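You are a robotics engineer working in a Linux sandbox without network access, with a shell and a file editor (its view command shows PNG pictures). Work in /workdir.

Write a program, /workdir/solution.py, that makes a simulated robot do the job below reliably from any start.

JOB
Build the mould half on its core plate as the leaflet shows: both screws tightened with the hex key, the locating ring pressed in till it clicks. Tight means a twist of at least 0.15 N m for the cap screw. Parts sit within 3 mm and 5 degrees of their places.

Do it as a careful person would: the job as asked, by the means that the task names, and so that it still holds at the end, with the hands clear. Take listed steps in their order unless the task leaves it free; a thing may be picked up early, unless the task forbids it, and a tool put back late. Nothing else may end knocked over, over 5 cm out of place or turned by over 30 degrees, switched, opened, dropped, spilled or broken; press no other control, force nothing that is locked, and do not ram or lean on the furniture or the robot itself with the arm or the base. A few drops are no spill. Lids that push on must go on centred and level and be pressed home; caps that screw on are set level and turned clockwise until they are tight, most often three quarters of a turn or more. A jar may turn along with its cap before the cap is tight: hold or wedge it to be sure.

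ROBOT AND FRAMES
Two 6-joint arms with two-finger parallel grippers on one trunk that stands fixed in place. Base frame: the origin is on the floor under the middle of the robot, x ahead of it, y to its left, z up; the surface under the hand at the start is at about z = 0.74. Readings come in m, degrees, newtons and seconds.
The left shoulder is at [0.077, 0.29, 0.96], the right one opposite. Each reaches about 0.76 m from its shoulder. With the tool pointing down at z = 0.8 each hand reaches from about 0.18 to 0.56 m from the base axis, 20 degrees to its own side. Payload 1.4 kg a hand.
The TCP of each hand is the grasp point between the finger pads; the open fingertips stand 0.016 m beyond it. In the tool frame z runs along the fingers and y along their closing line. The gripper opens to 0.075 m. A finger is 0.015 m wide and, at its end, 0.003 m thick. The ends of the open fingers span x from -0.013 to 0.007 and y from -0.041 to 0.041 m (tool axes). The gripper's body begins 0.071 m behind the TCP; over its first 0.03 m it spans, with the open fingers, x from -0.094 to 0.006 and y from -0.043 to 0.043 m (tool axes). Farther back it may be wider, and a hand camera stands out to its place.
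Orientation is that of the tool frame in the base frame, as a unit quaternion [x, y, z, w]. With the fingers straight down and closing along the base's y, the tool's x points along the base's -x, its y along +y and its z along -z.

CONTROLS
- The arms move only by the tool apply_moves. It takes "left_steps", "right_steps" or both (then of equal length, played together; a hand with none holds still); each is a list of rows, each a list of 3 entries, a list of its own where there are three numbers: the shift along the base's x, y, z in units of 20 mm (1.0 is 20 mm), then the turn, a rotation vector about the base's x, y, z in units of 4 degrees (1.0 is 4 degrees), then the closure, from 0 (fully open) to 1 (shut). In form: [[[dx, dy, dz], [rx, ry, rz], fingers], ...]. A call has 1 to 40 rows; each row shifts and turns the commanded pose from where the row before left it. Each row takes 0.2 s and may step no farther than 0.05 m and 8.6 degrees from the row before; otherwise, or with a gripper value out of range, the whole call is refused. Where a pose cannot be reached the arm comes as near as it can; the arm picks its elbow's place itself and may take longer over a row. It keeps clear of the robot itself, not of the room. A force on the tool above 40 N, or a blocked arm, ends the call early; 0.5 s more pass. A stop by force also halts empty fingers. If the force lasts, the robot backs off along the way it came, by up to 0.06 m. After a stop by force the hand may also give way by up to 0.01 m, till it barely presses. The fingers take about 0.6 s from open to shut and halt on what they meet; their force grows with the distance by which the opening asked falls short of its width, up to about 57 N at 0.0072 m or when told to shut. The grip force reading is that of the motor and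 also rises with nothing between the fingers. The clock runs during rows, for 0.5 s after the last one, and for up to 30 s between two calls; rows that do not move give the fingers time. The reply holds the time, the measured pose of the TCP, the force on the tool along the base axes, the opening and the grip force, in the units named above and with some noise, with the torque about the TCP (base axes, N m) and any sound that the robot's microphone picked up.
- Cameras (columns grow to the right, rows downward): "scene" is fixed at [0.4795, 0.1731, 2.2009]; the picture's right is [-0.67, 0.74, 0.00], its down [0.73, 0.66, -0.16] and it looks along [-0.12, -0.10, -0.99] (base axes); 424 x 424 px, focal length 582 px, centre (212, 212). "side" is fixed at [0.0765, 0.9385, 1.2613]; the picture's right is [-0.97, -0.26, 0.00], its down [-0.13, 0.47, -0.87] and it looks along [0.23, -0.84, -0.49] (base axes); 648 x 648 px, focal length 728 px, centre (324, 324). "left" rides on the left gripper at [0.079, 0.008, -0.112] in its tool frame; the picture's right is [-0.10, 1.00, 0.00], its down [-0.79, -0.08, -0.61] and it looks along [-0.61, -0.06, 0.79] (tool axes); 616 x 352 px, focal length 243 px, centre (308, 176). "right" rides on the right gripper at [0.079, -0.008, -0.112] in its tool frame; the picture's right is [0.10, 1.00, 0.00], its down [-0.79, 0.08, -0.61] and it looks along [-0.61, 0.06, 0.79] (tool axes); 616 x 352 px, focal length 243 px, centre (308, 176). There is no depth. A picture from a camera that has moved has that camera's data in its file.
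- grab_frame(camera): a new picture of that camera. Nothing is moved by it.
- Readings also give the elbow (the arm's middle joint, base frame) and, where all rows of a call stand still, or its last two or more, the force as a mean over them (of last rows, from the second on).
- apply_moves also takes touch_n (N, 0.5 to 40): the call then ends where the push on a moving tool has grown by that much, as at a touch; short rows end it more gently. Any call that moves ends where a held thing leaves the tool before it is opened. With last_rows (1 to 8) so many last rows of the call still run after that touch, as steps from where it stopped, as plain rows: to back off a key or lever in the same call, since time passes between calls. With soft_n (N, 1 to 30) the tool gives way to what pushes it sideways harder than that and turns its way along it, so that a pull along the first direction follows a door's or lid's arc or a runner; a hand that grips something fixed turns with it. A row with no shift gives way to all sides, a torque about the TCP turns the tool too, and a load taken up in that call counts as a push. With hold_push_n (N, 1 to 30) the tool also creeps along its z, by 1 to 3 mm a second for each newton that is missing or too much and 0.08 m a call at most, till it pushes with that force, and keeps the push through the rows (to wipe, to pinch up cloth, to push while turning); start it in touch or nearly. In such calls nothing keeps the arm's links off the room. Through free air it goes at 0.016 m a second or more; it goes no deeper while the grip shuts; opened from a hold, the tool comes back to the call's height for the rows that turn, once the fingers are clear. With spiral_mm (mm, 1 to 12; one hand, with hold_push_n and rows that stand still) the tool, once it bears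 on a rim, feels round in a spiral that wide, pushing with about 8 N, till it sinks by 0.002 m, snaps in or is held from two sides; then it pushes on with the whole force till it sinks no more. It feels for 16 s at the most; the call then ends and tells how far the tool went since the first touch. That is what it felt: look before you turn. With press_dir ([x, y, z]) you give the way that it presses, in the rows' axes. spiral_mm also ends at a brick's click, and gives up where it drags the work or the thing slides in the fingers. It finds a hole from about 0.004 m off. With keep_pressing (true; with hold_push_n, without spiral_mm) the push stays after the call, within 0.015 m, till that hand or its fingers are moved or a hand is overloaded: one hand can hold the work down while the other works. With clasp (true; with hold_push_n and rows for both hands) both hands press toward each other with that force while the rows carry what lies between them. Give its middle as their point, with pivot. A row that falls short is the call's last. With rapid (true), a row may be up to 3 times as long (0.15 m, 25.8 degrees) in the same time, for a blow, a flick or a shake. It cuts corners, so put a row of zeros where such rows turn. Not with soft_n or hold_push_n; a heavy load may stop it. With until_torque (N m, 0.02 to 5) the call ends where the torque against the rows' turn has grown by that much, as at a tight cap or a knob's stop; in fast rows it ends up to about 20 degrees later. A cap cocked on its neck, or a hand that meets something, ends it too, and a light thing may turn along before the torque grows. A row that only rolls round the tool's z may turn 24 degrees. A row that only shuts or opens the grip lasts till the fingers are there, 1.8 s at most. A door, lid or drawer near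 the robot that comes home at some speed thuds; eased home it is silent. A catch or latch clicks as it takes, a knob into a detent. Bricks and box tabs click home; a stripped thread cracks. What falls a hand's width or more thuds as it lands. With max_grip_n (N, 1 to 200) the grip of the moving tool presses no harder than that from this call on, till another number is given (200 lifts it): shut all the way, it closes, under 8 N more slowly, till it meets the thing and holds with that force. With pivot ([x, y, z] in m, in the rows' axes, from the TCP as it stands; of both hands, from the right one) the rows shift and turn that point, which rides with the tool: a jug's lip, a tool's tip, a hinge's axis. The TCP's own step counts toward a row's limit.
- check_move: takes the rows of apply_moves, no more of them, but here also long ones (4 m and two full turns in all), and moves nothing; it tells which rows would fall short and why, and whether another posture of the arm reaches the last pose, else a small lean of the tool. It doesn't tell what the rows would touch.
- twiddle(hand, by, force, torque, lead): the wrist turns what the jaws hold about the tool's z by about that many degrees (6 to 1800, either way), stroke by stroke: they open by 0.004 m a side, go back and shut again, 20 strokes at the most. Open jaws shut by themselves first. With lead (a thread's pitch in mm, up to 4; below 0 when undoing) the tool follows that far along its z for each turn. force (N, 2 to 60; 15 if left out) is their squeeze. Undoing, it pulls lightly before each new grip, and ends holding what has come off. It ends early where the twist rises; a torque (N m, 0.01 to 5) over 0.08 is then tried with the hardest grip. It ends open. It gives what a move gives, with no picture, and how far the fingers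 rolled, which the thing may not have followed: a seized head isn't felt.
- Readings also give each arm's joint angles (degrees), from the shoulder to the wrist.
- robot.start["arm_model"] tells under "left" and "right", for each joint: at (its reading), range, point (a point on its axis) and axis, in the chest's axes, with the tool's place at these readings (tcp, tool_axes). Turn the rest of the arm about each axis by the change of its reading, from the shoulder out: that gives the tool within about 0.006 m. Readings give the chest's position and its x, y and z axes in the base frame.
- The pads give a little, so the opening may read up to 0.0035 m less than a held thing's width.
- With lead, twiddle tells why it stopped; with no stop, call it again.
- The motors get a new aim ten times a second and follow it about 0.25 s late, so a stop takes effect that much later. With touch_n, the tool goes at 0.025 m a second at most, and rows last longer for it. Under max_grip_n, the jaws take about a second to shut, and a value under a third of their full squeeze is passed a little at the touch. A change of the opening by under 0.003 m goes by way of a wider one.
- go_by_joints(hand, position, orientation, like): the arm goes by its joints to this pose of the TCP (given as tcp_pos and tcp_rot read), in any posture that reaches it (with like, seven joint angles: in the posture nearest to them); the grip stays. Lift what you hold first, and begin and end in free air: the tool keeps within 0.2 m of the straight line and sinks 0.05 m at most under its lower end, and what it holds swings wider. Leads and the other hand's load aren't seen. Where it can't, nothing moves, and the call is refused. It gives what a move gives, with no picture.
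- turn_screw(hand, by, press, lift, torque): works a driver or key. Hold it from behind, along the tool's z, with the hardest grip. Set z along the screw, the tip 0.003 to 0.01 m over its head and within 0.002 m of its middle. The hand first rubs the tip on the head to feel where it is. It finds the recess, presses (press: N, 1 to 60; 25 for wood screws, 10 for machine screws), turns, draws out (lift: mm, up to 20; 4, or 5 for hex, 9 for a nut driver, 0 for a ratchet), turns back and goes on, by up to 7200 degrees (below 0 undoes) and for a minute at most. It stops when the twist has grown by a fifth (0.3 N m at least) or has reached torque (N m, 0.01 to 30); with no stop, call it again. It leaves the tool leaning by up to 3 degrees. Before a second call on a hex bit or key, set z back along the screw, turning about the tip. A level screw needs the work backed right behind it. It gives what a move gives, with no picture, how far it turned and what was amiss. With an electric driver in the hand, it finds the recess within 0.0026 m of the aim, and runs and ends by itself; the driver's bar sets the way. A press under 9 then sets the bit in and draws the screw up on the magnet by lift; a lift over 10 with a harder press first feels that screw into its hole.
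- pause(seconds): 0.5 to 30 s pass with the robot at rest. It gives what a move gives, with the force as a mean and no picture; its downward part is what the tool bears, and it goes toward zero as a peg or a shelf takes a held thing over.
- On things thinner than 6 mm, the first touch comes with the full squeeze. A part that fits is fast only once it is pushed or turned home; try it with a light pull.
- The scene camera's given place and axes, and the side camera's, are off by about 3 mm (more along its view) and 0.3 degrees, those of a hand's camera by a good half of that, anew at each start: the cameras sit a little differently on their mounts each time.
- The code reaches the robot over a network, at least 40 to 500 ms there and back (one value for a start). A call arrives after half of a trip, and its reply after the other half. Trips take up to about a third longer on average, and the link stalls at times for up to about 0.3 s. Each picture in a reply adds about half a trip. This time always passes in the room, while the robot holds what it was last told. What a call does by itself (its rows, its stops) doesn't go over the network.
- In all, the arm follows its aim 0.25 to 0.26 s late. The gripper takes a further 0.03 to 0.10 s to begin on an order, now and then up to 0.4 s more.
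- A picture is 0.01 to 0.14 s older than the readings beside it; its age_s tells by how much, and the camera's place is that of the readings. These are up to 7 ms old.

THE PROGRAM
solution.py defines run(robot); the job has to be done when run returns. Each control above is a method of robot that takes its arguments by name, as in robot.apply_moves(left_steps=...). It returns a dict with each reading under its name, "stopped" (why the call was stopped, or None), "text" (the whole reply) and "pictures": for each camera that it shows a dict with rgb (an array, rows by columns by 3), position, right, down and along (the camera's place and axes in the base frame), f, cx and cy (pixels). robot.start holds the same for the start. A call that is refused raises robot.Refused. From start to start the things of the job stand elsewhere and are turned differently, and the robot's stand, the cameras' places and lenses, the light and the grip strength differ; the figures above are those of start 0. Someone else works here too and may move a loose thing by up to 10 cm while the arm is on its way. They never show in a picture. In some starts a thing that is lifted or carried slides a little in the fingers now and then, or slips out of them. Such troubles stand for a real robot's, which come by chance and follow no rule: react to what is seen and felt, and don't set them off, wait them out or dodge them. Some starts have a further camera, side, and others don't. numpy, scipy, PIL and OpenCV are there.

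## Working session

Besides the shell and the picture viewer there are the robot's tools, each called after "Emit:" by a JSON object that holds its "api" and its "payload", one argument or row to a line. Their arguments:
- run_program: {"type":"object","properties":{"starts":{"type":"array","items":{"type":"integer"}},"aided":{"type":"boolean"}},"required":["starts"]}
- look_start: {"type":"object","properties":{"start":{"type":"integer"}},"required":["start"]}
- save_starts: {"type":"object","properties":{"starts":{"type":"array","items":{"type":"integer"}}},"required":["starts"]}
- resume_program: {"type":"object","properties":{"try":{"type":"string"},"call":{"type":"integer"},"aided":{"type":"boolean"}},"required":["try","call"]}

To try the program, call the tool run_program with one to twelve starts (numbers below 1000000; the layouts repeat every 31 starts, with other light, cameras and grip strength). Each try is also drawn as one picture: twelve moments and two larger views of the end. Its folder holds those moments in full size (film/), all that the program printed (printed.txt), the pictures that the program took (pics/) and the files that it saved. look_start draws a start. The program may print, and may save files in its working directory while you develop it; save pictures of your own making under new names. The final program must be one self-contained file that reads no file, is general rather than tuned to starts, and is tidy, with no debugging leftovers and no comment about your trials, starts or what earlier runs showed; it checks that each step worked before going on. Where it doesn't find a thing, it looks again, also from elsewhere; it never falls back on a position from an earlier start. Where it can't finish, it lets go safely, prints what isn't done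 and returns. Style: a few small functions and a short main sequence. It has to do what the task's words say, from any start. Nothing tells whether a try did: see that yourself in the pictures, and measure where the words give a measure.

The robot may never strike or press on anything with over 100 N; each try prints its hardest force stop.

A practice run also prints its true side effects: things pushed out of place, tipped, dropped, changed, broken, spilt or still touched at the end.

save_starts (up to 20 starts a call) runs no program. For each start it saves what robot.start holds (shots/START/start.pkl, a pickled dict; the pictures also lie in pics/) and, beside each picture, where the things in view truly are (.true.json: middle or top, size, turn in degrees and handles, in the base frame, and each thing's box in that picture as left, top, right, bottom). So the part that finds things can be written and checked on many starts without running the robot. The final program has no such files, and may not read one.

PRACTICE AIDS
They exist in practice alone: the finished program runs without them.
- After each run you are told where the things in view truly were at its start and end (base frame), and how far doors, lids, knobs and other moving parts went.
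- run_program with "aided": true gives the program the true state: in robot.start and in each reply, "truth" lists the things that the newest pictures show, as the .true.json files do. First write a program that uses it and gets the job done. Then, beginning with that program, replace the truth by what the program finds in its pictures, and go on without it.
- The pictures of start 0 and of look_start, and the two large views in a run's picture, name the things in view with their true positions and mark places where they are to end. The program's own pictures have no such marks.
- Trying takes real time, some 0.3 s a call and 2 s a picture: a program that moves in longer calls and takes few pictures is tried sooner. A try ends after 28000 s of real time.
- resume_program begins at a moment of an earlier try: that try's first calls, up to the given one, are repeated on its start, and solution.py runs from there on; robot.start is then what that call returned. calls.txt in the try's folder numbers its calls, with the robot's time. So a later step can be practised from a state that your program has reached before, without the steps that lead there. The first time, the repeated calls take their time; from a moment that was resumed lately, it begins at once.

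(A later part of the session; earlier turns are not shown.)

```bash
cd /workdir; cat src/e_terrain.py src/f_arm.py
```

```text
# ---------------------------------------------------------------- keeping clear

BEAM = Shape([box(245, 864, 800, 856, 44)] + [rod(55, 856, 1000, 60, 300 * side) for side in BOTH])
LINK_SHAPES = {1: Shape([box(75, 100, -40, 305)]), 2: Shape([box(80, 85, -40, 285, -55)]),
               3: Shape([box(100, 85, -35, 110)]), 5: Shape([rod(32, -35, 70)])}


def camera_shape(side):
    cube = carry(shift(79.1, 8 * side, -112.4) @ turn(Y, -37.7), box(24, 26, -25, 0)[0])
    return Shape([(cube, []), box(110, 20, -138, -122, 30, 5 * side)])


def skin(shape, pitch):
    """Points spread over the faces of a shape."""
    points = []
    for corners in shape.solids:
        for a, b, c in corners[ConvexHull(corners).simplices]:
            count = int(max(norm(b - a), norm(c - a)) / pitch * 1.5) + 1
            i, j = np.triu_indices(count + 1)
            points.append(a + np.outer(i / count, b - a) + np.outer(1 - j / count, c - a))
    points = np.vstack([shape.corners] + points)
    return points[np.unique(np.round(points / pitch), axis=0, return_index=True)[1]]


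@functools.lru_cache(maxsize=None)
def hand_points(opening, side):
    """Points on the hand, its wrist and its camera, in tool axes."""
    gripper = gripper_shape(opening)
    fine, coarse = skin(gripper, 4), skin(gripper, 10)
    wrist = Shape([rod(33, -135, -100, -44.3), rod(52, -215, -135, -44.3)])
    tips = [(x, way * (opening / 2 + y), 17) for x in (-8.5, 6.3) for way in BOTH for y in (0, 2.7)]
    return np.vstack([tips, gripper.corners, fine[fine[:, Z] > -5], coarse[(coarse[:, Z] <= -5) & (coarse[:, Z] > -100)],
                      skin(camera_shape(side), 14), skin(wrist, 28)]).astype('f4')


class Terrain:
    """Height maps of all that stands around, grown by several margins."""
    MARGINS, PRICES = (1, 3, 7, 16), (1000, 6, 2, 0.5)
    CORNER, SIZE = np.array([-300, -1000]), (2000, 1300)

    def __init__(self, items):
        self.maps = np.full((len(self.MARGINS), *self.SIZE), TABLE, 'i2')
        solids = [carry(pose, corners) for shape, pose in items for corners in shape.solids]
        for corners in sorted(solids, key=lambda c: c[:, Z].max()):
            hull = cv2.convexHull(np.round(corners[:, :2] - self.CORNER).astype('i4'))
            for heights, margin in zip(self.maps, self.MARGINS):
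                cv2.fillConvexPoly(heights, hull, int(corners[:, Z].max()))
                cv2.polylines(heights, [hull], True, int(corners[:, Z].max()), 2 * margin - 1)

    def cells(self, points):
        columns = np.clip((points[..., X] + 0.5 - self.CORNER[X]).astype('i4'), 0, self.SIZE[1] - 1)
        return columns + self.SIZE[1] * np.clip((points[..., Y] + 0.5 - self.CORNER[Y]).astype('i4'), 0, self.SIZE[0] - 1)

    def height(self, points, grown=0):
        return self.maps[grown].take(self.cells(points))

    def cost(self, poses, points):
        """The price of nearness for each tool pose; the fingertips need no margin below them."""
        world = carry(poses.astype('f4'), points.astype('f4'))
        cells = self.cells(world)
        share = np.clip((norm(points[:, ::2] - (0, 12), axis=1) - 15) / 50, 0, 1).astype('f4')
        total, near = np.zeros(len(poses)), np.arange(len(poses))
        for heights, margin, price in list(zip(self.maps, self.MARGINS, self.PRICES))[::-1]:
            near = near[(heights.take(cells[near]) + (margin + 2) * share - 0.7 > world[near, :, Z]).any(1)]
            total[near] += price
        return total


def strain(joints):
    """The price of being near the joints' limits or at full stretch."""
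    room = np.minimum(joints - JOINT_LOW, JOINT_HIGH - joints) - (0, 0, 8, 1, 2, 2)
    return np.where(room < 0, 1000, (4, 4, 25, 4, 4, 4) * np.exp(-abs(room) / (6, 6, 9, 6, 6, 6))).sum(-1)


def glide(corners, pace):
    """Joint angles row by row through given ones, easing in and out; pace is the longest step."""
    fine = np.vstack([np.linspace(a, b, 20) for a, b in zip(corners, corners[1:])])
    poses = links(fine)[-1]
    steps = gap(poses[:-1], poses[1:])
    clock = np.r_[0, np.cumsum(np.maximum(norm(steps[:, :3], axis=1) / pace, norm(steps[:, 3:], axis=1) / 7.5))]
    speed = np.minimum(1, 0.4 * np.arange(1, int(clock[-1] + 2.6) + 1))
    times = np.cumsum(np.minimum(speed, speed[::-1]))
    return np.transpose([np.interp(times / times[-1] * clock[-1], clock, column) for column in fine.T])


# ---------------------------------------------------------------- moving an arm

class Arm:
    """One arm. Poses are true poses of the tool; joint angles are as the motors read them."""
    STIFFNESS = np.array([80, 80, 80, 40, 10, 10]) * RAD
    LAG = np.array([0.19, 0.36, 0.29, 0.22, 0.18, 0.22])

    def __init__(self, world, name, side):
        self.world, self.name, self.side = world, name, side
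        self.tool = Tool(world.belief, side)
        self.mount = shift(79.1, 8 * side, -112.4) @ turn(Z, 90 + 5.6 * side) @ turn(X, -37.73)
        self.camera = Frame(world.belief, (2, 2, 2.5, 0.2, 0.2, 0.2), self.mount, self.tool)
        self.parking = solve(turn(Z, 75 * side) @ shift(270, 0, 50) @ turn(Y, 170))
        self.fingers = Thing(world.belief, 'fingers', Kind(gripper_shape(OPENING)))
        self.fingers.put(self.tool, twist((0.25, 0, -2.33, 0, -0.25, 0)), spread_of(np.full(6, 0.02)))
        self.held, self.hold, self.closure, self.bias = None, None, 0.0, np.zeros(3)
        self.note(world.robot.start)
        self.aim, self.lead = self.tool.joints, np.zeros(6)

    def note(self, reply):
        pose = shift(*np.multiply(reply[self.name + '_tcp_pos'], 1000) + self.bias)
        pose[:3, :3] = Rotation.from_quat(reply[self.name + '_tcp_rot']).as_matrix()
        self.tool.read(solve(inv(self.tool.shoulder) @ pose))
        self.opening, self.reply = 1000 * reply[self.name + '_gripper_width'], reply

    def note_camera(self, picture):
        """Takes the joint angles from a picture's data, and brings later readings in line with them."""
        pose = picture.told @ inv(self.mount)
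        self.bias += 0.3 * (pose[:3, 3] - np.multiply(self.reply[self.name + '_tcp_pos'], 1000) - self.bias)
        self.tool.read(solve(inv(self.tool.shoulder) @ pose))

    def bodies(self):
        """The shapes of the arm with their poses."""
        poses = self.tool.links()
        return [(gripper_shape(round(self.opening)), poses[-1])] + [(s, poses[i]) for i, s in LINK_SHAPES.items()]

    def rows(self, path, leading):
        """The rows for a path; leading, each joint is sent ahead by as much as its friction holds it back."""
        orders = [self.aim + self.lead]
        for joints in path:
            self.lead = leading * np.clip(self.lead + 5 * (joints - self.aim), -self.LAG, self.LAG)
            self.aim = joints
            step = gap(links(orders[-1])[-1], links(joints + self.lead)[-1])
            pieces = int(max(norm(step[:3]) / 48, norm(step[3:]) / 8.4))
            orders += list(np.linspace(orders[-1], joints + self.lead, 2 + pieces + pieces // 2)[1:])
        poses = links(np.array(orders))[-1]
        shifts = np.diff(poses[:, :3, 3], axis=0) / 20
        turns = Rotation.from_matrix((poses[1:] @ inv(poses[:-1]))[:, :3, :3]).as_rotvec() / RAD / 4
        return [[a, b, self.closure] for a, b in zip(shifts.tolist(), turns.tolist())]

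    def follow(self, path, leading=True, **options):
        """Runs through joint angles, a row for each."""
        rows = self.rows(np.clip(path, JOINT_LOW - 1, JOINT_HIGH + 1), leading)
        for first in range(0, len(rows), 40):
            self.note(self.world.robot.apply_moves(**{self.name + '_steps': rows[first:first + 40]}, **options))
            self.world.sounds += str(self.reply.get('heard', ''))
            log('  HEARD', self.reply['heard']) if 'heard' in self.reply else 0
            if self.reply['stopped']:
                self.aim, self.lead = self.tool.joints, np.zeros(6)
            if self.held and (self.opening < self.hold.width - 7 or 'left the tool' in self.reply['text']):
                thing, self.held = self.held, None
                thing.attach(None)
                thing.lost = thing.fallen = True
                log('  SLIP', thing.pose[:3, 3], self.reply['stopped'])
                raise Trouble(f'the {thing.name} slipped out of the fingers')
            if self.reply['stopped']:
                raise Stopped(f"the {self.name} arm was {self.reply['stopped']}")

    def settle(self, path, swing=0.7):
        """Follows a path in free air and rocks the joints at its end, so that friction leaves them on their aim."""
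        rocking = np.outer(swing * np.array([1, -0.85, 0.7, -0.55, 0.4, -0.25, 0, 0]), (1, 1, -1, 1.5, 1.5, 1.5))
        self.follow(np.vstack([path, path[-1] + rocking]), leading=False)
        miss = self.tool.joints - self.aim
        self.aim = self.aim + miss * np.clip(abs(miss) / 0.5, 0.3, 1)

    def relax(self):
        """Takes all push off the tool."""
        self.follow([self.tool.joints], leading=False)

    def grip(self, opening):
        self.closure = float(np.clip(1 - opening / OPENING, 0, 1))
        self.follow([self.aim] * 3, leading=False)

    def strain(self, poses):
        return strain(solve(inv(self.tool.base.pose) @ poses) - self.tool.offset.value)

    def price(self, poses, terrain, opening=OPENING):
        """How bad each pose is for this arm; 1000 or more where it cannot be taken."""
        total = self.strain(poses)
        fine = total < 1000
        total[fine] += terrain.cost(poses[fine], hand_points(round(opening), self.side))
        return total

    def points(self):
        """Points on the hand and on what it holds, in tool axes."""
        points = hand_points(round(self.opening), self.side)
        return np.vstack([points, carry(self.held.local, self.held.shape.edges[:200, :3])]) if self.held else points

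    def route(self, goal):
        """A clear path to given joint angles, high over the table unless it is short."""
        terrain, points = self.world.terrain(), self.points()
        ends = np.array([self.tool.pose_at(self.aim), self.tool.pose_at(goal)])
        clearance = carry(ends, points)[..., Z].min(1) - TABLE
        ways, options = [[self.aim, goal]] if norm((ends[1] - ends[0])[:2, 3]) < 30 else [], []
        for level, shrink in ((115, 1), (140, 1), (180, 1), (140, 0.85), (200, 0.85), (260, 0.7), (300, 1)):
            vias = inv(self.tool.base.pose) @ shift(z=np.maximum(level - clearance, 0) * [[0.3], [0.6], [1]]) @ ends
            vias[2, :, :2, 3] *= shrink
            vias = np.clip(solve(vias) - self.tool.errors(goal), JOINT_LOW + (2, 2, 8, 1, 2, 2), JOINT_HIGH - 1)
            ways.append([self.aim, *vias[:, 0], *vias[::-1, 1], goal])
        for corners in ways:
            poses = shift(z=-6) @ self.tool.base.pose @ links(glide(corners, 10) + self.tool.errors(goal))[-1]
            away = norm((poses[:, None] - ends)[..., :3, 3], axis=2).min(1) > 8
            options.append((terrain.cost(poses[away], points).sum() + 2 * len(options), corners))
            if options[-1][0] < 8:
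                break
        price, corners = min(options, key=lambda option: option[0])
        log('  route', len(options), price) if price > 500 else None
        if price >= 4000:
            raise Trouble(f'the {self.name} arm finds no clear way')
        return glide(corners, 30 if self.held else 42)

    def travel(self, pose, settle=False):
        """Goes to a pose through free air, with the other arm out of the way."""
        for other in self.world.arms:
            if other is not self:
                other.park()
        path = self.route(self.tool.joints_for(pose))
        if settle:
            self.settle(path)
        else:
            self.follow(np.vstack([path, path[-1]]), leading=False)
            miss = self.tool.joints - self.aim
            self.aim = self.aim + miss - np.clip(miss, -0.8, 0.8)

    def straight(self, pose, pace):
        """The path along a straight line to a pose."""
        steps = np.outer((0.75, 0.5, 0.25, 0), gap(pose, self.tool.pose_at(self.aim)))
        return glide([self.aim] + [self.tool.joints_for(via) for via in pose @ twist(steps)], pace)

    def rise(self, height, pace=8):
        self.follow(self.straight(shift(z=height) @ self.tool.pose_at(self.aim), pace))

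    def draw_clear(self):
        """Rises till the hand and what it holds are above all that stands near them."""
        points, terrain = carry(self.tool.pose, self.points()), self.world.terrain()
        depth = (terrain.height(points, 2) + 12 - points[:, Z]).max()
        if depth > 0:
            self.relax()
            self.rise(min(depth, 100) + 6, 5)

    def lower(self, pose):
        """Goes straight down to a pose and makes up for the joints' lag."""
        self.follow(self.straight(pose, 4))
        for _ in range(3):
            if (self.tool.pose - pose)[Z, 3] > 0.8:
                self.follow([self.aim + self.tool.joints_for(pose) - self.tool.joints])

    def pressing(self, joints, point, force):
        """The aim at which the soft joints, held at these angles, press a point down with so many newtons."""
        twists = adjoint(shift(*-point)) @ screws(self.tool.base.pose @ np.array(links(joints + self.tool.errors(joints))))
        return joints - force * twists[Z] / RAD / 1000 / self.STIFFNESS

    def park(self):
        if abs(self.aim - self.parking).max() > 3:
            self.follow(self.route(self.parking), leading=False)
```

```bash
cd /workdir; cat src/g_world.py src/h_plan.py
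```

```text
# ---------------------------------------------------------------- the world as seen

ON_TABLE = (5, 5, 0.1, 0.05, 0.05, 4)
IN_HOLE = spread_of((0.3, 0.3, 0.4, 0.6, 0.6, 1))
# A sudden change that a thing may have undergone: its likeliest twist, and a covariance.
Jolt = collections.namedtuple('Jolt', 'step spread')


def along(way, farthest):
    """The jolt of a thing that has moved some distance one way."""
    step = np.r_[way, 0, 0, 0] * farthest
    return Jolt(0.55 * step, np.outer(step, step) / 11 + spread_of((0.2, 0.2, 0.2, 0.3, 0.3, 0.2)))


def evidence(match):
    return (match.support - 0.45) * match.share if match else 0


class World:
    """The arms and the things, kept up to date from pictures."""

    def __init__(self, robot):
        self.robot, self.belief = robot, Belief()
        self.arms = [Arm(self, 'left', 1), Arm(self, 'right', -1)]
        self.overhead = Frame(self.belief, (3, 3, 5, 0.3, 0.3, 0.3), Picture(robot.start['pictures']['scene']).told)
        self.things = [Thing(self.belief, name, kind) for name, kind in KINDS.items() for _ in kind.seats or [None]]
        self.leaflet, self.core, self.rack = self.things[:3]
        self.spots, self.sounds = [], ''
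        for name, places in RACK_PLACES.items():
            for thing, place in zip(self.named(name), places):
                thing.put(self.rack, place, IN_HOLE + spread_of((0, 0, 0, 0.5, 0.5, 3)))
                thing.lost, thing.holes[self.rack] = False, place

    def named(self, name):
        return [thing for thing in self.things if thing.name == name]

    def nearer_arm(self, spot):
        return min(self.arms, key=lambda arm: norm(arm.tool.shoulder[:3, 3] - spot))

    def known(self):
        return [thing for thing in self.things if thing.known]

    def missing(self):
        return [thing for thing in self.things if thing.lost]

    def terrain(self, *without):
        without += tuple(arm.held for arm in self.arms)
        return Terrain([(t.shape, t.pose) for t in self.known() if t not in without] + [(BEAM, np.eye(4))])

    def look(self, arm=None, doubted=None, jolts=(), discover=True):
        """Takes a picture with an arm's camera or the scene's, and learns from it."""
        name, camera = (arm.name, arm.camera) if arm else ('scene', self.overhead)
        picture = Picture(self.robot.grab_frame(camera=name)['pictures'][name])
        if arm:
            arm.note_camera(picture)
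            if arm.opening > OPENING - 0.7:
                self.track(picture, camera, arm.fingers)
            if arm.held:
                arm.held.doubt(spread_of((0.05, 0.03, 0.1, 0.15, 0.15, 0.1), arm.hold.pinch))
        self.note_blockers(picture, camera)
        picture.white, pose = table_colour(picture, camera.pose), camera.pose
        scale = {t: picture.focal / norm((t.pose - pose)[:3, 3]) for t in self.known() if t is not self.leaflet}
        for thing in sorted(scale, key=lambda t: (t is doubted, -scale[t] * len(t.shape.edges))):
            near = scale[thing] > 0.55 or not arm
            thing.seen = self.track(picture, camera, thing, jolts if thing is doubted else ()) if near else None
            if thing.seen is False and not thing.parent and arm and discover:
                thing.lost, thing.fallen = True, len(self.spots) > 0
                log('  LOST', thing.name, np.array(thing.match[2:]))
            if norm(gap(pose, camera.pose)) > 3:
                pose = camera.pose
                self.note_blockers(picture, camera)
        if discover and self.missing():
            self.revisit(picture, camera)
            self.discover(picture, camera)
        return picture

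    def note_blockers(self, picture, camera):
        picture.blockers, back = [], inv(camera.pose)
        for arm in self.arms:
            own = camera is arm.camera
            for shape, pose in arm.bodies()[:1] if own else arm.bodies():
                picture.block(arm, shape, back @ pose, 1.2 if own else 15)
        picture.block(self, BEAM, back, 8)
        for thing in self.known():
            picture.block(thing, thing.shape, back @ thing.pose, 8 if thing is self.leaflet else -0.6)

    def track(self, picture, camera, thing, jolts=()):
        """Fits a thing where it is expected: True if it is there, False if not, None if that can't be told."""
        pose, jacobian = inv(camera.pose) @ thing.pose, thing.relative_to(camera)
        ray = np.r_[inv(pose)[:3, 3], 0, 0, 0]
        blur = np.outer(ray, ray) * (0.25 * norm(ray) / picture.focal / thing.shape.size.max()) ** 2
        spread = jacobian @ self.belief.cov @ jacobian.T + blur + spread_of([norm(ray) / 2000] * 3 + [0.05] * 3)
        match, change = picture.match(thing.shape, pose, spread, thing), Jolt(np.zeros(6), 0)
        for jolt in jolts:
            other = picture.match(thing.shape, pose @ twist(jolt.step), spread + jolt.spread, thing)
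            if evidence(other) > max(evidence(match), 0) + 0.06 and other.surprise < 12:
                log('  jolt', thing.name, other.step + jolt.step, np.array([match.support if match else 0, other.support]))
                match, change = other, jolt
        thing.match = match
        if not match:
            return None
        alike = isinstance(thing.parent, Tool) or looks_like(picture, thing, pose @ twist(change.step + match.step))
        if match.surprise > 50 or match.support < (0.7 if alike is False else 0.52 if thing.fallen else 0.33):
            return False if match.share > 0.55 else None
        if thing.lost and not alike:
            return None
        thing.local = thing.local @ twist(change.step)
        thing.doubt(change.spread)
        self.belief.correct(jacobian, spread + change.spread, match.step, match.gain)
        return True if match.share > 0.15 else None

    def revisit(self, picture, camera):
        """Looks for missing things in the holes that they came from or were bound for."""
        for thing in self.missing():
            for base, seat in thing.holes.items():
                near = picture.focal > 0.75 * norm((base.pose @ seat - camera.pose)[:3, 3])
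                if near and thing.lost and base.known and not any(t.sits(base, seat, 99) for t in self.named(thing.name)):
                    last = thing.pose
                    thing.put(base, seat, IN_HOLE + spread_of((0, 0, 0.5, 0, 0, 15 * (base is self.rack))))
                    thing.seen = self.track(picture, camera, thing, [along((0, 0, 1), thing.kind.gates[0])])
                    log('  revisit', thing.name, base.name, thing.seen, thing.match and np.array(thing.match[2:]))
                    thing.lost = thing.fallen = not thing.seen
                    if thing.lost:
                        thing.put(None, last, IN_HOLE)

    def levels(self, thing):
        """The heights over the table at which a thing may have come to rest."""
        tops = [carry(t.pose, t.shape.solids[0])[:, Z].max() - TABLE for t in self.known()
                if t.shape.size[X] > 100 and t is not self.leaflet and norm((t.pose - thing.pose)[:2, 3]) < 300]
        return sorted({0, *np.round(tops)}) if thing.fallen else [0]

    def discover(self, picture, camera):
        """Looks for the things that are missing."""
        self.note_blockers(picture, camera)
        for owner, shape, back, _, _ in picture.blockers:
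            picture.cover(shape, inv(back), owner in self.things[1:] and any(t.fallen for t in self.missing()))
        for name in dict.fromkeys(thing.name for thing in self.missing()):
            spare = sorted((thing for thing in self.named(name) if thing.lost), key=lambda thing: not thing.fallen)
            load = [(thing.shape, thing.local) for thing in self.things if thing.parent is spare[0] and not thing.lost]
            shape = joined([(spare[0].shape, np.eye(4))] + load) if load else spare[0].shape
            rests = [shift(z=level) @ rest for level in self.levels(spare[0]) for rest in spare[0].rests(spare[0].fallen)]
            for thing, pose in zip(spare, sightings(picture, camera.pose, spare[0], shape, rests, self.terrain())):
                thing.put(None, pose, spread_of(freedom(thing), level_axes(pose)))
                thing.lost = False
                thing.seen = thing is self.leaflet or self.track(picture, camera, thing)
                log('  found', thing.name, pose[:3, 3], pose[:3, Z], thing.match and np.array(thing.match[2:]))
                self.note_blockers(picture, camera)
                picture.cover(shape, inv(camera.pose) @ thing.pose)


def freedom(thing):
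    """How well a resting thing's place is known at first sight: a plate that fell may lean on something."""
    return np.add(ON_TABLE, np.multiply((0, 0, 3, 2.5, 2.5, 0), thing.fallen and thing.flat))


def sightings(picture, camera, thing, shape, rests, terrain):
    """The poses at which a picture shows such a thing at rest, the clearest first."""
    found, free = [], freedom(thing) > 1
    for rest in rests:
        axes, level = level_axes(rest), TABLE + carry(rest, shape.corners)[:, Z].min()
        spread = spread_of(np.maximum(freedom(thing) * 0.8, (0, 0, 1, 0.4, 0.4, 0)), axes)
        for pose in guesses(picture, camera, shape, rest, lambda middles: abs(terrain.height(middles) - level) < 2.5):
            match = picture.match(shape, inv(camera) @ pose, spread)
            score = match.support * match.share ** 0.3 - 0.05 * (level > TABLE + 1) if match and match.share > 0.55 else 0
            if score > (0.42 if thing.name == 'leaflet' else 0.56):
                pose = pose @ axes @ twist(adjoint(inv(axes)) @ match.step * free) @ inv(axes)
                taken = np.mean(terrain.height(carry(pose, shape.body)) > level + 2)
                if looks_like(picture, thing, inv(camera) @ pose) and taken < 0.3:
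                    same_way = thing.name != 'core plate' or pose[:3, X] @ thing.pose[:3, X] > 0
                    found.append((score, pose if same_way else pose @ turn(Z, 180)))
    poses = [pose for _, pose in sorted(found, key=lambda item: -item[0])]
    middles = [carry(pose, shape.corners).mean(0) for pose in poses]
    return [pose for i, pose in enumerate(poses) if all(norm(middles[i] - m) > 0.9 * shape.size[Y] for m in middles[:i])]


def viewpoints(arm, spot, distances=(200, 250, 310)):
    """Poses, with their prices, from which an arm's camera has a free view of a spot."""
    heading = np.angle(complex(*(spot - arm.tool.shoulder[:3, 3])[:2])) / RAD
    yaw, tilt, bearing, distance = (a.ravel() for a in np.meshgrid(range(-90, 91, 30), (0, 15, 30, 45), (12, 22), distances))
    ahead = shift(distance * np.sin(bearing * RAD) - 79, 0, 112 - distance * np.cos(bearing * RAD))
    poses = shift(*spot) @ turn(Z, heading + yaw) @ turn(Y, 180 - tilt) @ ahead
    prices = arm.price(shift(z=-25) @ poses, arm.world.terrain()) + strain(arm.tool.joints_for(poses))
    good = (prices < 5) & (poses[:, Z, 3] > TABLE + 140)
    return poses[good], prices[good]


def calibrate(arm, spot, count=6):
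    """Looks at a spot from poses as different as can be, which shows the arm's errors."""
    poses, prices = viewpoints(arm, spot, (200, 250, 310, 380))
    if not len(poses):
        return
    joints = arm.tool.joints_for(poses)
    novelty = 1e4 - abs(joints[:, 5]) - 10 * prices - 0.2 * abs(poses[:, Z, 3] - TABLE - 180)
    for turn_number in range(min(count, len(poses))):
        best = novelty.argmax()
        arm.travel(poses[best], settle=not turn_number)
        arm.world.look(arm, discover=turn_number > 0)
        novelty = np.minimum(novelty, norm((joints - joints[best]) * (1, 1, 1, 1, 1, 0.5), axis=1))


def survey(arm, rings=((400, 12), (260, 0))):
    """Sweeps an arm's camera over its side of the table."""
    for way, (radius, tilt) in zip(itertools.cycle(BOTH), rings):
        for swing in (-40, -5, 30, 65)[::way]:
            pose = arm.tool.shoulder @ turn(Z, swing * arm.side) @ shift(radius, 0, -15) @ turn(Y, 180 - tilt)
            if arm.world.missing() and arm.price(pose[None], arm.world.terrain())[0] < 2.4:
                arm.travel(pose)
                arm.world.look(arm)


def peer(world, spot, doubted=None, jolts=()):
    """Looks at a spot from near by with the nearer arm's camera, each time from elsewhere."""
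    arm = world.nearer_arm(spot)
    poses, prices = viewpoints(arm, spot)
    if len(poses):
        arm.travel(poses[np.argmin(prices + poses[:, Z, 3] / 30 + RANDOM.uniform(0, 3, len(poses)))])
        world.look(arm, doubted, jolts)


def park_arms(world):
    for arm in world.arms:
        arm.park()


def search(world, found, spot=None):
    """Looks near a spot, from above and all over the table, until found() holds."""
    def from_above():
        park_arms(world)
        world.look()
    near = [] if spot is None else [functools.partial(peer, world, np.r_[spot[:2] + aside, TABLE])
                                    for aside in ((0, 0), (0, 0), (70, 70), (-70, 70), (-70, -70), (70, -70))]
    sweeps = [functools.partial(survey, arm, rings) for rings in (((400, 12), (260, 0)), ((480, 30), (330, 0), (190, -5)))
              for arm in world.arms]
    for attempt in near[:2] + [from_above] + near[2:] + sweeps:
        if not found():
            attempt()


# ---------------------------------------------------------------- choosing grips

Grip = collections.namedtuple('Grip', 'pinch pose width opening price')
DROPS = np.array([0, 2, 5, 8, 10.5, 12, 14, 18])
REGRIP = 7
STEEP = (0, -12, 10, 20, 30, 38, 45, 52, 58, 64)
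ASKEW = (-165, -150, -135, -115, -100, -85, -70, -55, -45, -35, -25, 72, 85, 100, 115, 135, 150, 165, 180)


def fingertips(tilt):
    """For fingers that lean so far and end on a level: the height of their pads, and the tool's pose from there."""
    cos, sin = np.cos(tilt * RAD), np.sin(tilt * RAD)
    return shift(z=5.6 * abs(cos) + max(6.3 * sin, -8.5 * sin)), turn(Y, 180 - tilt) @ shift(z=-11.5)


def grips(thing):
    """The ways to hold a thing; pinch lies upright between the fingertips, pose is the tool's."""
    found = []
    for number, (width, height, yaw, offsets) in enumerate(thing.kind.pinches):
        backs = (0, 2.8) if not thing.upright and width < 15 else (0,)
        for x, tilt, back in itertools.product(offsets, STEEP if thing.upright else STEEP + ASKEW, backs):
            pads, tool = fingertips(tilt)
            pinch = turn(Z, yaw) @ shift(x, 0, height) @ pads
            if height > 0 or abs(tilt) > 110:
                found.append(Grip(pinch, pinch @ tool @ shift(z=-back), width, min(OPENING, width + (14 if thing.round else 20)),
                                  number + abs(x) / 4 + 3 * (width > 60) + back))
    return found


def access(arm, terrain, poses, grip, rise, drops=DROPS[:1]):
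    """The prices of holding a thing at poses and above them, for each height at which it is let go."""
    tools = poses @ grip.pose
    leaning = (np.arccos(np.clip(-tools[:, Z, Z], -1, 1)) / RAD / 35) ** 2 + 1000 * (abs(tools[:, Z, Y]) > 0.2)
    return (arm.price(shift(z=drops) @ tools[:, None], terrain, grip.opening) + 0.3 * drops
            + (arm.strain(shift(z=rise) @ tools) + leaning + grip.price / 2)[:, None])


def headroom(thing):
    """How far a thing has to rise to come free."""
    return thing.kind.gates[0] + 15 if thing.parent else 20


def seating(thing, base, seat):
    """The price, for an arm and a grip, of putting a thing into a seat on another one."""
    return lambda arm, grip, terrain: access(arm, terrain, base.pose @ seat @ thing.symmetries, grip,
                                             thing.kind.gates[0] + 15, DROPS).min()


def plan(world, thing, use):
    """An arm, a grip and a turn of the thing that suit its use, and a stop for a new grip if it needs one."""
    terrain, ways = world.terrain(thing), list(itertools.product(world.arms, grips(thing)))

    def prices(pose, rise):
        return np.array([access(arm, terrain, pose @ thing.symmetries, grip, rise)[:, 0] for arm, grip in ways])
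    taking = prices(thing.pose, headroom(thing))
    using = np.array([use(arm, grip, terrain) for arm, grip in ways])
    stops, onward = [None], using[None]
    if (taking.min(1) + using).min() > using.min() + REGRIP + 3:
        stops += free_stops(world, thing, terrain, not thing.upright)
        there = np.array([prices(stop, 20).min(1) for stop in stops[1:]]).reshape(-1, len(ways))
        for _ in range(3):
            onward = np.vstack([using, there + REGRIP + (there + onward.min(0)).min(1, keepdims=True)])
    totals = taking.min(1) + onward
    if totals.min() >= 1000:
        raise OutOfReach(f'no arm can bring the {thing.name} to its place')
    stop, way = np.unravel_index(totals.argmin(), totals.shape)
    log('plan', thing.name, ways[way][0].name, 'tilt %.0f x %.0f w %d' % (np.degrees(np.arctan2(-ways[way][1].pose[2, 0], -ways[way][1].pose[2, 2])), ways[way][1].pinch[0, 3], ways[way][1].width), 'price %.1f take %.1f use %.1f' % (totals.min(), taking[way].min(), using.min()), 'RELAY %s' % stops[stop][:3, 3] if stop else '')
    return *ways[way], thing.symmetries[taking[way].argmin()], stops[stop]


def free_stops(world, thing, terrain, toppled, count=16):
    """Poses on free table, amid the places where things have stood, in which a thing can be set down.

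    One that has toppled may also be let go leaning, so that it tips into the next attitude by itself.
    """
    stops, shoulders = [], np.array([flat(arm.tool.shoulder[:3, 3]) for arm in world.arms])
    first, second = (shoulders[abs(shoulders - flat(t.pose[:3, 3])).argmin()] for t in (thing, world.core))
    rests = thing.rests(toppled)
    if toppled and thing.kind.falls and thing.name not in RACK_PLACES:
        rests += [thing.resting(turn(Y, lean)) for lean in (11, -11, 100)[:2 + (thing.pose[Z, Z] < -0.9)]]
    for rest in rests:
        corners = carry(rest, thing.shape.corners)
        spots = RANDOM.dirichlet(np.full(len(world.spots), 0.15), 1500) @ world.spots
        poses = shift(spots.real, spots.imag, TABLE) @ turn(Z, RANDOM.uniform(0, 360, len(spots)))
        ground = skin(Shape([box(*np.ptp(corners, axis=0)[:2] + 50, 0, 1, *corners.mean(0)[:2])]), 12)
        free = (terrain.height(carry(poses, ground)) == TABLE).all(1)
        awkward = np.maximum(abs(abs(spots - first) - 430), abs(abs(spots - second) - 430))
        order = np.argsort(awkward + RANDOM.uniform(0, 2000, len(spots)) * (awkward > 110) + RANDOM.uniform(0, 4000, len(spots)))
        stops += list(poses[order[free[order]][:count]] @ rest)
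    return stops
```

```bash
cd /workdir; cat src/i_handle.py src/j_screw.py src/k_main.py
```

```text
# ---------------------------------------------------------------- taking and setting down

def confirm(arm, thing, grip):
    """Looks whether a thing is still where it was, with room for the fingers."""
    before = thing.pose
    nudged = Jolt(np.zeros(6), spread_of(freedom(thing), level_axes(before)))
    arm.world.look(arm, thing, [] if thing.parent else [nudged])
    log('  confirm', thing.seen, thing.match and np.array(thing.match[2:]), gap(before, thing.pose)) if not thing.seen or thing.match.support < .6 or norm(gap(before, thing.pose)[:3]) > 1 else 0
    if not thing.known or norm(gap(before, thing.pose)) > 12:
        raise Moved(f'the {thing.name} is not where it was')
    if arm.price((shift(z=2) @ thing.pose @ grip.pose)[None], arm.world.terrain(thing), grip.opening - 4)[0] >= 1000:
        raise Moved(f'there is no room to take the {thing.name}')


def take(arm, thing, grip, turned):
    """Grips a thing and lifts it free."""
    thing.rebase(turned)
    above = carry(thing.pose, thing.shape.corners)[:, Z].max() - (thing.pose @ grip.pinch)[Z, 3] + 16
    arm.closure = 1 - grip.opening / OPENING
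    arm.travel(shift(z=above + 35) @ thing.pose @ grip.pose)
    confirm(arm, thing, grip)
    for _ in range(3):
        arm.settle(arm.straight(shift(z=above) @ thing.pose @ grip.pose, 12))
        confirm(arm, thing, grip)
        if norm((arm.tool.pose - thing.pose @ grip.pose)[:2, 3]) < 1.8:
            break
    arm.lower(thing.pose @ grip.pose)
    arm.grip(0)
    log('  width %.1f' % arm.opening, gap(thing.pose @ grip.pinch, arm.tool.pose @ inv(grip.pose) @ grip.pinch))
    if not -4 < arm.opening - grip.width < 2:
        arm.grip(grip.opening)
        arm.rise(above)
        thing.attach(None)
        thing.lost = thing.fallen = True
        raise Trouble(f'the fingers missed the {thing.name}')
    lift = headroom(thing)
    note_grip(arm, thing, grip)
    arm.rise(lift + 8)
    check_hold(arm)


def note_grip(arm, thing, grip):
    """From now on the thing rides with the tool; the jaws have centred and squared it."""
    squared = np.array([0, 1, 0, 1, 0, 1])
    thing.attach(arm.tool)
    thing.rebase(grip.pinch)
    thing.local = thing.local @ twist(gap(thing.local, inv(grip.pose) @ grip.pinch) * squared)
    thing.doubt(spread_of((0.4, 0.4, 0.3, 0.8, 1.2 + 2 * thing.fallen, 0.6)), keep=1 - squared)
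    thing.rebase(inv(grip.pinch))
    arm.held, arm.hold, thing.fallen = thing, grip, False


def check_hold(arm):
    """Looks how the held thing sits in the fingers: it may have slid down or swung."""
    thing, before = arm.held, arm.held.local
    swung = Jolt(np.zeros(6), spread_of((0.3, 0.3, 0.3, 2, 1.5, 0.5), arm.hold.pinch))
    arm.world.look(arm, thing, [swung, along(-thing.pose[Z, :3], 10)])
    log('  hold', thing.seen, thing.match and np.array(thing.match[2:]), gap(before, thing.local)) if not thing.seen or thing.match.support < .55 or norm(gap(before, thing.local)) > .9 else 0


def line_up(arm, target, height, tolerance=0.8):
    """Brings the held thing to a height over its target, as exactly as the camera shows."""
    thing = arm.held
    for attempt in range(7):
        pose = shift(z=height) @ target() @ inv(thing.local)
        if norm((pose - arm.tool.pose)[:2, 3]) > 25 or norm(gap(pose, arm.tool.pose)[3:]) > 25:
            arm.travel(shift(z=20) @ pose, settle=True)
        else:
            arm.settle(arm.straight(pose, 10))
        check_hold(arm)
        miss = gap(shift(z=height) @ target(), thing.pose)
        aside = norm(miss[:2]) + abs(miss[5]) * RAD * thing.shape.size[X] / 3
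        if aside < tolerance * 1.25 ** attempt and abs(miss[Z]) < 4:
            log('  line', attempt, miss) if attempt > 2 else 0
            return
    raise Trouble(f'the {thing.name} cannot be lined up')


def wiggle(arm, target, radius, force):
    """Moves the held thing round in growing circles, tapping it down."""
    thing = arm.held
    foot = target() @ shift(z=gap(target(), thing.pose)[Z] - 0.5)
    phase = np.arange(26) * 0.8
    size = radius * np.minimum(np.linspace(0.2, 1.15, 26), np.linspace(8, 0, 26))
    swings = np.c_[np.cos(phase), np.sin(phase), 0 * phase, 0.2 * np.cos(0.6 * phase), 0.2 * np.sin(0.6 * phase),
                   0.4 * np.sin(1.45 * phase)]
    path = arm.tool.joints_for(foot @ twist(swings * size[:, None]) @ inv(thing.local))
    pushes = itertools.cycle((force, force, 0))
    arm.follow([arm.pressing(joints, foot[:3, 3], push) for joints, push in zip(path, pushes)])


def sink(arm, target, floor, enough):
    """Lowers the held thing gate by gate, working it in where it catches; gives the height that it gets to."""
    thing, stuck = arm.held, 0
    height = gap(target(), thing.pose)[Z]
    while height > (enough if stuck else floor + 1.8) and stuck < 4:
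        gate = next((gate for gate in thing.kind.gates if gate < height + 4.5), 0)
        aim = max(min(gate, height + 2) - 7, height - 25, floor - 1)
        arm.follow(arm.straight(target() @ shift(z=aim - 0.5) @ inv(thing.local), 3))
        log('  sink to %.0f' % aim, gap(target(), thing.pose))
        if gap(target(), thing.pose)[Z] > aim + 2.8:
            wiggle(arm, target, 2.5 + 1.3 * stuck, 1.6 + 0.3 * stuck)
            log('  wiggled', gap(target(), thing.pose))
        before, height = height, gap(target(), thing.pose)[Z]
        stuck = stuck + 1 if height > before - 1.5 else 0
    return height


def let_go(arm, parent, local, spread, jolts=()):
    """Opens the fingers, rises, and sees whether the thing is where it should now be."""
    thing, arm.held = arm.held, None
    thing.put(parent, local, spread)
    thing.seen = None
    arm.relax()
    arm.grip(arm.hold.opening)
    arm.rise(50, 10)
    arm.world.look(arm, thing, jolts)
    log('  left', thing.seen, thing.match and np.array(thing.match[2:]), gap(local, thing.local))
    for _ in range(2):
        if not thing.seen and thing.known:
            peer(arm.world, carry(thing.pose, thing.shape.solids[0]).mean(0), thing, jolts)
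            log('  peered', thing.seen, thing.match and np.array(thing.match[2:]), gap(local, thing.local))
    if not thing.seen:
        thing.attach(None)
        thing.lost = thing.fallen = True


def best_turn(arm, pose, rise, drops):
    """The turn of the held thing, and the height for letting go, that suit the arm best at a pose."""
    thing = arm.held
    slid = shift(z=max(0, rotate(pose, (inv(thing.local) - arm.hold.pose)[:3, 3])[Z]))
    prices = access(arm, arm.world.terrain(), slid @ pose @ thing.symmetries, arm.hold, rise, drops)
    turned, drop = np.unravel_index(prices.argmin(), prices.shape)
    log('  PRICE', prices.min()) if prices.min() > 100 else 0
    return thing.symmetries[turned], drops[drop]


def set_down(arm, stop):
    """Puts the held thing on the table."""
    thing, stop = arm.held, stop @ best_turn(arm, stop, 20, DROPS[:1])[0]
    line_up(arm, lambda: stop, 14, 4)
    arm.lower(shift(z=-0.5) @ stop @ inv(thing.local))
    thing.lost = thing.fallen = stop[Z, Z] < 0.999
    let_go(arm, None, stop, spread_of(ON_TABLE, level_axes(stop)))


def fit(arm, base, seat):
    """Puts the held thing into its seat on another one."""
    thing, gates = arm.held, arm.held.kind.gates
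    thing.holes[base] = seat

    def target():
        if not base.known:
            raise Trouble(f'the {base.name} is not where it was')
        return base.pose @ seat @ turned @ shift(*aside * arm.hold.pinch[:3, X])
    for aside in (0, 2, -2):
        turned, _ = best_turn(arm, base.pose @ seat, gates[0] + 15, DROPS)
        line_up(arm, target, gates[0] + 7)
        drop = best_turn(arm, base.pose @ seat, gates[0] + 15, DROPS)[1]
        enough = np.clip(gates[-1] - 4, drop + 2.5, drop + 8)
        height = sink(arm, target, drop, enough)
        if height < max(enough, gates[0] - 25, 5) and norm(gap(target(), thing.pose)[:2]) < 10:
            return let_go(arm, base, seat @ turned, IN_HOLE, [along((0, 0, 1), max(height, 0) + 4)])
        arm.relax()
        arm.rise(gates[0] + 14 - height, 4)
        thing.doubt(spread_of((0.5, 0.2, 0.5, 1, 2.5, 0.3), arm.hold.pinch))
    raise Trouble(f'the {thing.name} does not go in')


def press(world, thing, force):
    """Presses on a thing's top with the fingertips, and looks how far it has gone."""
    opening = {'locating ring': 21, 'return spring': 11, 'core insert': 9}.get(thing.name, 0 if thing.round else 20)
    top, terrain = thing.pose @ shift(z=thing.shape.top), world.terrain(thing)
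    poses = (top @ thing.symmetries[:, None] @ [np.matmul(*fingertips(tilt)) for tilt in STEEP]).reshape(-1, 4, 4)
    prices = np.array([arm.price(shift(z=1) @ poses, terrain, opening) + 8 * poses[:, Z, Z]
                       + norm(arm.tool.shoulder - top) / 100 for arm in world.arms])
    if prices.min() > 900:
        raise Trouble(f'no hand can press on the {thing.name}')
    arm, pose = world.arms[prices.min(1).argmin()], poses[prices.min(0).argmin()]
    arm.closure = 1 - opening / OPENING
    arm.travel(shift(z=35) @ pose)
    for _ in range(2):
        world.look(arm)
        arm.settle(arm.straight(shift(z=9) @ pose, 10))
    arm.follow(arm.straight(shift(z=-2) @ pose, 3))
    touching = arm.tool.joints_for(shift(z=-2) @ pose)
    log('  touch', (arm.tool.pose - pose)[:3, 3])
    arm.follow(np.linspace(arm.aim, arm.pressing(touching, top[:3, 3], force), 12))
    log('  press', force, (arm.tool.pose - pose)[:3, 3], arm.reply[arm.name + '_ft_force'])
    arm.follow(glide([arm.aim, touching], 10))
    arm.rise(45)
    thing.doubt(spread_of((0.1, 0.1, 2.5, 0.3, 0.3, 0)))
    world.look(arm)
    log('  pressed', thing.seen, thing.local[:3, 3])


def draw_near(world, plate):
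    """Hooks the fingers behind a plate that no grip reaches and draws it toward the nearer arm."""
    arm, terrain = world.nearer_arm(plate.pose[:3, 3]), world.terrain(plate)
    far_side = max(plate.pose @ turn(Z, np.array([90, -90])) @ shift(45, 0, 1.5),
                   key=lambda pose: norm((pose - arm.tool.shoulder)[:2, 3]))
    pulls = far_side @ shift(-np.arange(0, 95, 10))
    free = (terrain.height(carry(pulls @ inv(far_side) @ plate.pose, plate.shape.edges[:, :3])) == TABLE).all(1)
    ways = [pulls[:max(5, free.cumprod().sum())] @ np.matmul(*fingertips(tilt)) for tilt in STEEP]
    way = min(ways, key=lambda poses: arm.price(poses, terrain, 40).max() + 8 * poses[0, Z, Z])
    if arm.price(way, terrain, 40).max() >= 1000:
        raise OutOfReach(f'no arm reaches the {plate.name}')
    log('draw near', len(way))
    arm.closure = 1 - 40 / OPENING
    arm.travel(shift(z=35) @ way[0], settle=True)
    arm.lower(way[0])
    arm.follow(arm.straight(way[-1], 4))
    arm.follow(arm.straight(shift(z=45) @ way[-2], 8))
    plate.lost = True
    world.look(arm)


def put_back(arm, to_rack):
    """Returns the held thing to the rack if it came from there, or else sets it down on free table."""
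    thing, world = arm.held, arm.world
    terrain, home = world.terrain(), thing.holes.get(world.rack)
    if to_rack and home is not None and world.rack.known and seating(thing, world.rack, home)(arm, arm.hold, terrain) < 1000:
        return fit(arm, world.rack, home)
    set_down(arm, min(free_stops(world, thing, terrain, True),
                      key=lambda stop: access(arm, terrain, stop @ thing.symmetries, arm.hold, 20).min() - 20 * (stop[Z, Z] > 0.999)))


def free_hands(world, to_rack=True):
    """Draws the hands clear and puts back what they hold."""
    for arm in world.arms:
        arm.draw_clear()
        if arm.held:
            put_back(arm, to_rack)


def fetch(world, things, use):
    """Takes one of some equal things in a grip that suits its use, setting it down on the way if need be."""
    for arm in world.arms:
        if arm.held in things and use(arm, arm.hold, world.terrain()) < 25:
            return arm
    free_hands(world)
    for _ in range(12):
        thing = find(world, things)
        try:
            arm, grip, turned, stop = plan(world, thing, use)
            take(arm, thing, grip, turned)
            if stop is None:
                return arm
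            set_down(arm, stop)
        except Moved as news:
            print(news)
        except OutOfReach:
            if not thing.flat:
                raise
            draw_near(world, thing)
    raise Trouble(f'the {things[0].name} cannot be taken')


def find(world, things):
    """The first of some equal things that is known; what is missing of them, or the core plate, is looked for."""
    for wanted in (world.core, *(thing.parent or thing for thing in things)):
        search(world, lambda: wanted.known, wanted.pose[:3, 3])
    thing = next((thing for thing in things if thing.known), None)
    if not thing or not world.core.known:
        raise Trouble(f'the {things[0].name if world.core.known else world.core.name} cannot be found')
    return thing


# ---------------------------------------------------------------- turning the screws

SOCKET = 5.5
TIGHT = 0.3
PROBES = np.array([(0, 0, 0), (0, 0, 0), (-1.8, 0, 0), (1.8, 0, 0), (0, 1.8, 0), (0, -1.8, 0), (-3.4, 0, 0), (3.4, 0, 0),
                   (-2, 2, 0), (2, -2, 0), (2, 2, 0), (-2, -2, 0)])


def socket_of(screw):
    """Where the key's tip stands when it is in a screw."""
    return shift(*(screw.pose @ shift(z=screw.shape.top - SOCKET))[:3, 3])


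def best_stroke(screw, arm, grip, terrain):
    """The price of the best stroke with the key, the yaw at which it starts, and how far it turns."""
    yaws = np.arange(360, 0, -5)
    prices = np.tile(access(arm, terrain, socket_of(screw) @ turn(Z, yaws), grip, 14)[:, 0], 2)
    options = []
    for span in (195, 135, 75):
        worst = np.lib.stride_tricks.sliding_window_view(prices, span // 5 + 1)[:len(yaws)].max(1)
        options.append((worst.min() + 1500 / span, yaws[worst.argmin()], span))
    return min(options)


def sweep(arm, foot, angles, force, **options):
    """Turns the key clockwise about its tip, pressing it down; gives the tip's offset from where it should be."""
    path = [arm.tool.joints_for(foot @ turn(Z, -angle) @ inv(arm.held.local)) for angle in angles]
    try:
        arm.follow([arm.pressing(joints, foot[:3, 3], force) for joints in path], **options)
    finally:
        log('  turned %.0f' % angles[-1], gap(foot, arm.held.pose), arm.reply[arm.name + '_ft_force'], arm.reply[arm.name + '_moment'], arm.reply['stopped'] or '')
        pass
    return gap(foot, arm.held.pose)[:3]


def key_angle(arm, foot):
    return (30 - gap(foot, arm.held.pose)[5]) % 360 - 30


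def withstands(arm, foot):
    """Twists the key on in small steps; True if the screw holds against a twist well over what counts as tight."""
    for angle in key_angle(arm, foot) + np.arange(1.5, 14, 1.5):
        sweep(arm, foot, [angle] * 3, 4)
        if abs(arm.reply[arm.name + '_moment'][Z]) > TIGHT:
            return True
    return False


def stroke(arm, foot, span):
    """Sets the key into a screw and turns it; gives where its tip sat (None if it missed) and whether it is tight."""
    arm.follow(arm.straight(foot @ shift(z=0.5) @ inv(arm.held.local), 2.5))
    touch, tip = gap(foot, arm.held.pose)[Z], None
    log('  down', gap(foot, arm.held.pose))
    try:
        tip = sweep(arm, foot @ shift(z=min(touch, 3) - 1), np.arange(0, 61, 5), 3, until_torque=TIGHT)
        if tip[Z] > max(2.2, touch - 2.5) or norm(tip[:2]) > 4.5:
            return None, False
        if abs(arm.reply[arm.name + '_moment'][Z]) < TIGHT / 2:
            sweep(arm, foot @ shift(z=tip[Z] - 1), np.arange(65, span + 1, 5), 2.5, until_torque=TIGHT)
        if abs(arm.reply[arm.name + '_moment'][Z]) < TIGHT / 2:
            return tip, False
    except Stopped:
        pass
    return tip, withstands(arm, foot)


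def turn_back(arm, foot):
    """Draws the key out of the screw and turns it back above it."""
    angle, hover = key_angle(arm, foot) - 5, foot @ shift(z=SOCKET + 9)
    sweep(arm, foot, [angle + 3, angle], 0)
    for _ in range(3):
        if gap(foot, arm.held.pose)[Z] < SOCKET + 3:
            arm.rise(SOCKET + 10, 5)
    arm.settle(glide([arm.aim] + [arm.tool.joints_for(hover @ turn(Z, -back) @ inv(arm.held.local))
                                  for back in np.linspace(angle, 0, 12)], 30))


def tighten(world, screw):
    """Turns a screw with the hex key, stroke by stroke, till it is tight."""
    arm = fetch(world, world.named('hex key'), lambda *way: best_stroke(screw, *way)[0])
    _, start, span = best_stroke(screw, arm, arm.hold, world.terrain())
    log('stroke', _, start, span)
    felt, misses = np.zeros(3), 0

    def foot():
        return socket_of(screw) @ turn(Z, start) @ shift(*felt + probe)
    for count in range(20 + 4500 // span):
        probe = rotate(arm.hold.pinch, PROBES[misses])
        if misses or count % 4 == 0:
            screw.doubt(spread_of((0.1, 0.1, 0.8, 0.1, 0.1, 0)))
            line_up(arm, foot, SOCKET + 8, 0.7)
        tip, tight = stroke(arm, foot(), span)
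        log('STROKE', count, misses, 'felt', felt, 'tip', tip, 'screw', screw.local[:3, 3], tight)
        turn_back(arm, foot())
        if tight:
            return check_screw(arm, screw)
        if tip is None:
            misses += 1
        else:
            felt, misses = np.clip(felt + probe + tip * (0.4, 0.4, 0.8), (-4, -4, -8), (4, 4, 8)), 0
        if misses == len(PROBES):
            raise Trouble('the hex key does not find its way into the screw')
    raise Trouble('the cap screw does not get tight')


def check_screw(arm, screw):
    """Sees that a screw's head has come down on the clamp plate."""
    screw.put(screw.parent, shift(*screw.local[:2, 3], 16.8), IN_HOLE)
    arm.world.look(arm, screw, [along((0, 0, 1), 9)])
    log('  screw ends', screw.seen, screw.local[:3, 3], screw.match and np.array(screw.match[2:]))


# ---------------------------------------------------------------- the job

STACK = ('core insert', 'support plate', 'return spring', 'pin retainer', 'sprue puller', 'ejector pin',
         'ejector plate', 'spacer block', 'clamp plate', 'cap screw')


def get_bearings(world):
    """Finds the things and learns the arms' errors."""
    world.look()
    park_arms(world)
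    world.look()
    for arm in world.arms:
        large = [t for t in world.known() if t.shape.size[X] > 100 and t is not world.leaflet]
        if large:
            mark = min(large, key=lambda t: norm((t.pose - arm.tool.shoulder)[:2, 3]) - 250 * (t is world.core))
            calibrate(arm, carry(mark.pose, mark.shape.solids[0]).mean(0))
        survey(arm)
    search(world, lambda: all(thing.known for thing in world.things[1:]))
    world.spots = np.array([flat(t.pose[:3, 3]) for t in world.known() if t is not world.leaflet])


def install(world, name, seat):
    """Puts one part into its seat on the core plate and sees that it sits there."""
    spare, core = [thing for thing in world.named(name) if not thing.fitted], world.core
    slack = 6 if name in ('cap screw', 'locating ring') else 2.2
    for _ in range(4):
        find(world, spare)
        there = [thing for thing in spare if thing.sits(core, seat, 99)]
        for thing in there:
            if thing.sits(core, seat, 12) and not thing.sits(core, seat, slack):
                press(world, thing, 5)
            thing.fitted = thing.sits(core, seat, slack)
            if thing.fitted:
                return
        fit(fetch(world, there or spare, seating(spare[0], core, seat)), core, seat)
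    raise Trouble(f'the {name} does not sit in its place')


def press_ring(world):
    """Presses the locating ring in, harder and harder, till it has clicked."""
    ring = world.named('locating ring')[0]
    for force in (10, 16, 22):
        press(world, ring, force)
        if ('snap' in world.sounds or 'click' in world.sounds) and ring.sits(world.core, ring.kind.seats[0], 2):
            return
    raise Trouble('the locating ring does not click')


def persist(world, step, *arguments):
    """Tries a step several times; True once it has worked."""
    for attempt in range(6):
        try:
            if attempt:
                free_hands(world, to_rack=attempt < 4)
            step(world, *arguments)
            return True
        except (Trouble, world.robot.Refused) as trouble:
            log('TROUBLE')
            print(trouble)
    return False


def run(robot):
    world = World(robot)
    steps = [('finding the parts', get_bearings)]
    steps += [(f'fitting the {name}', install, name, seat) for name in STACK for seat in KINDS[name].seats]
    steps += [('tightening a cap screw', tighten, screw) for screw in world.named('cap screw')]
    steps += [('putting the hex key back', free_hands),
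              ('fitting the locating ring', install, 'locating ring', KINDS['locating ring'].seats[0]),
              ('pressing the locating ring in', press_ring)]
    while steps and persist(world, *steps[0][1:]):
        steps.pop(0)
    persist(world, free_hands)
    persist(world, park_arms)
    print('Not done: ' + ', '.join(step[0] for step in steps) if steps else 'The mould half is built.')
```

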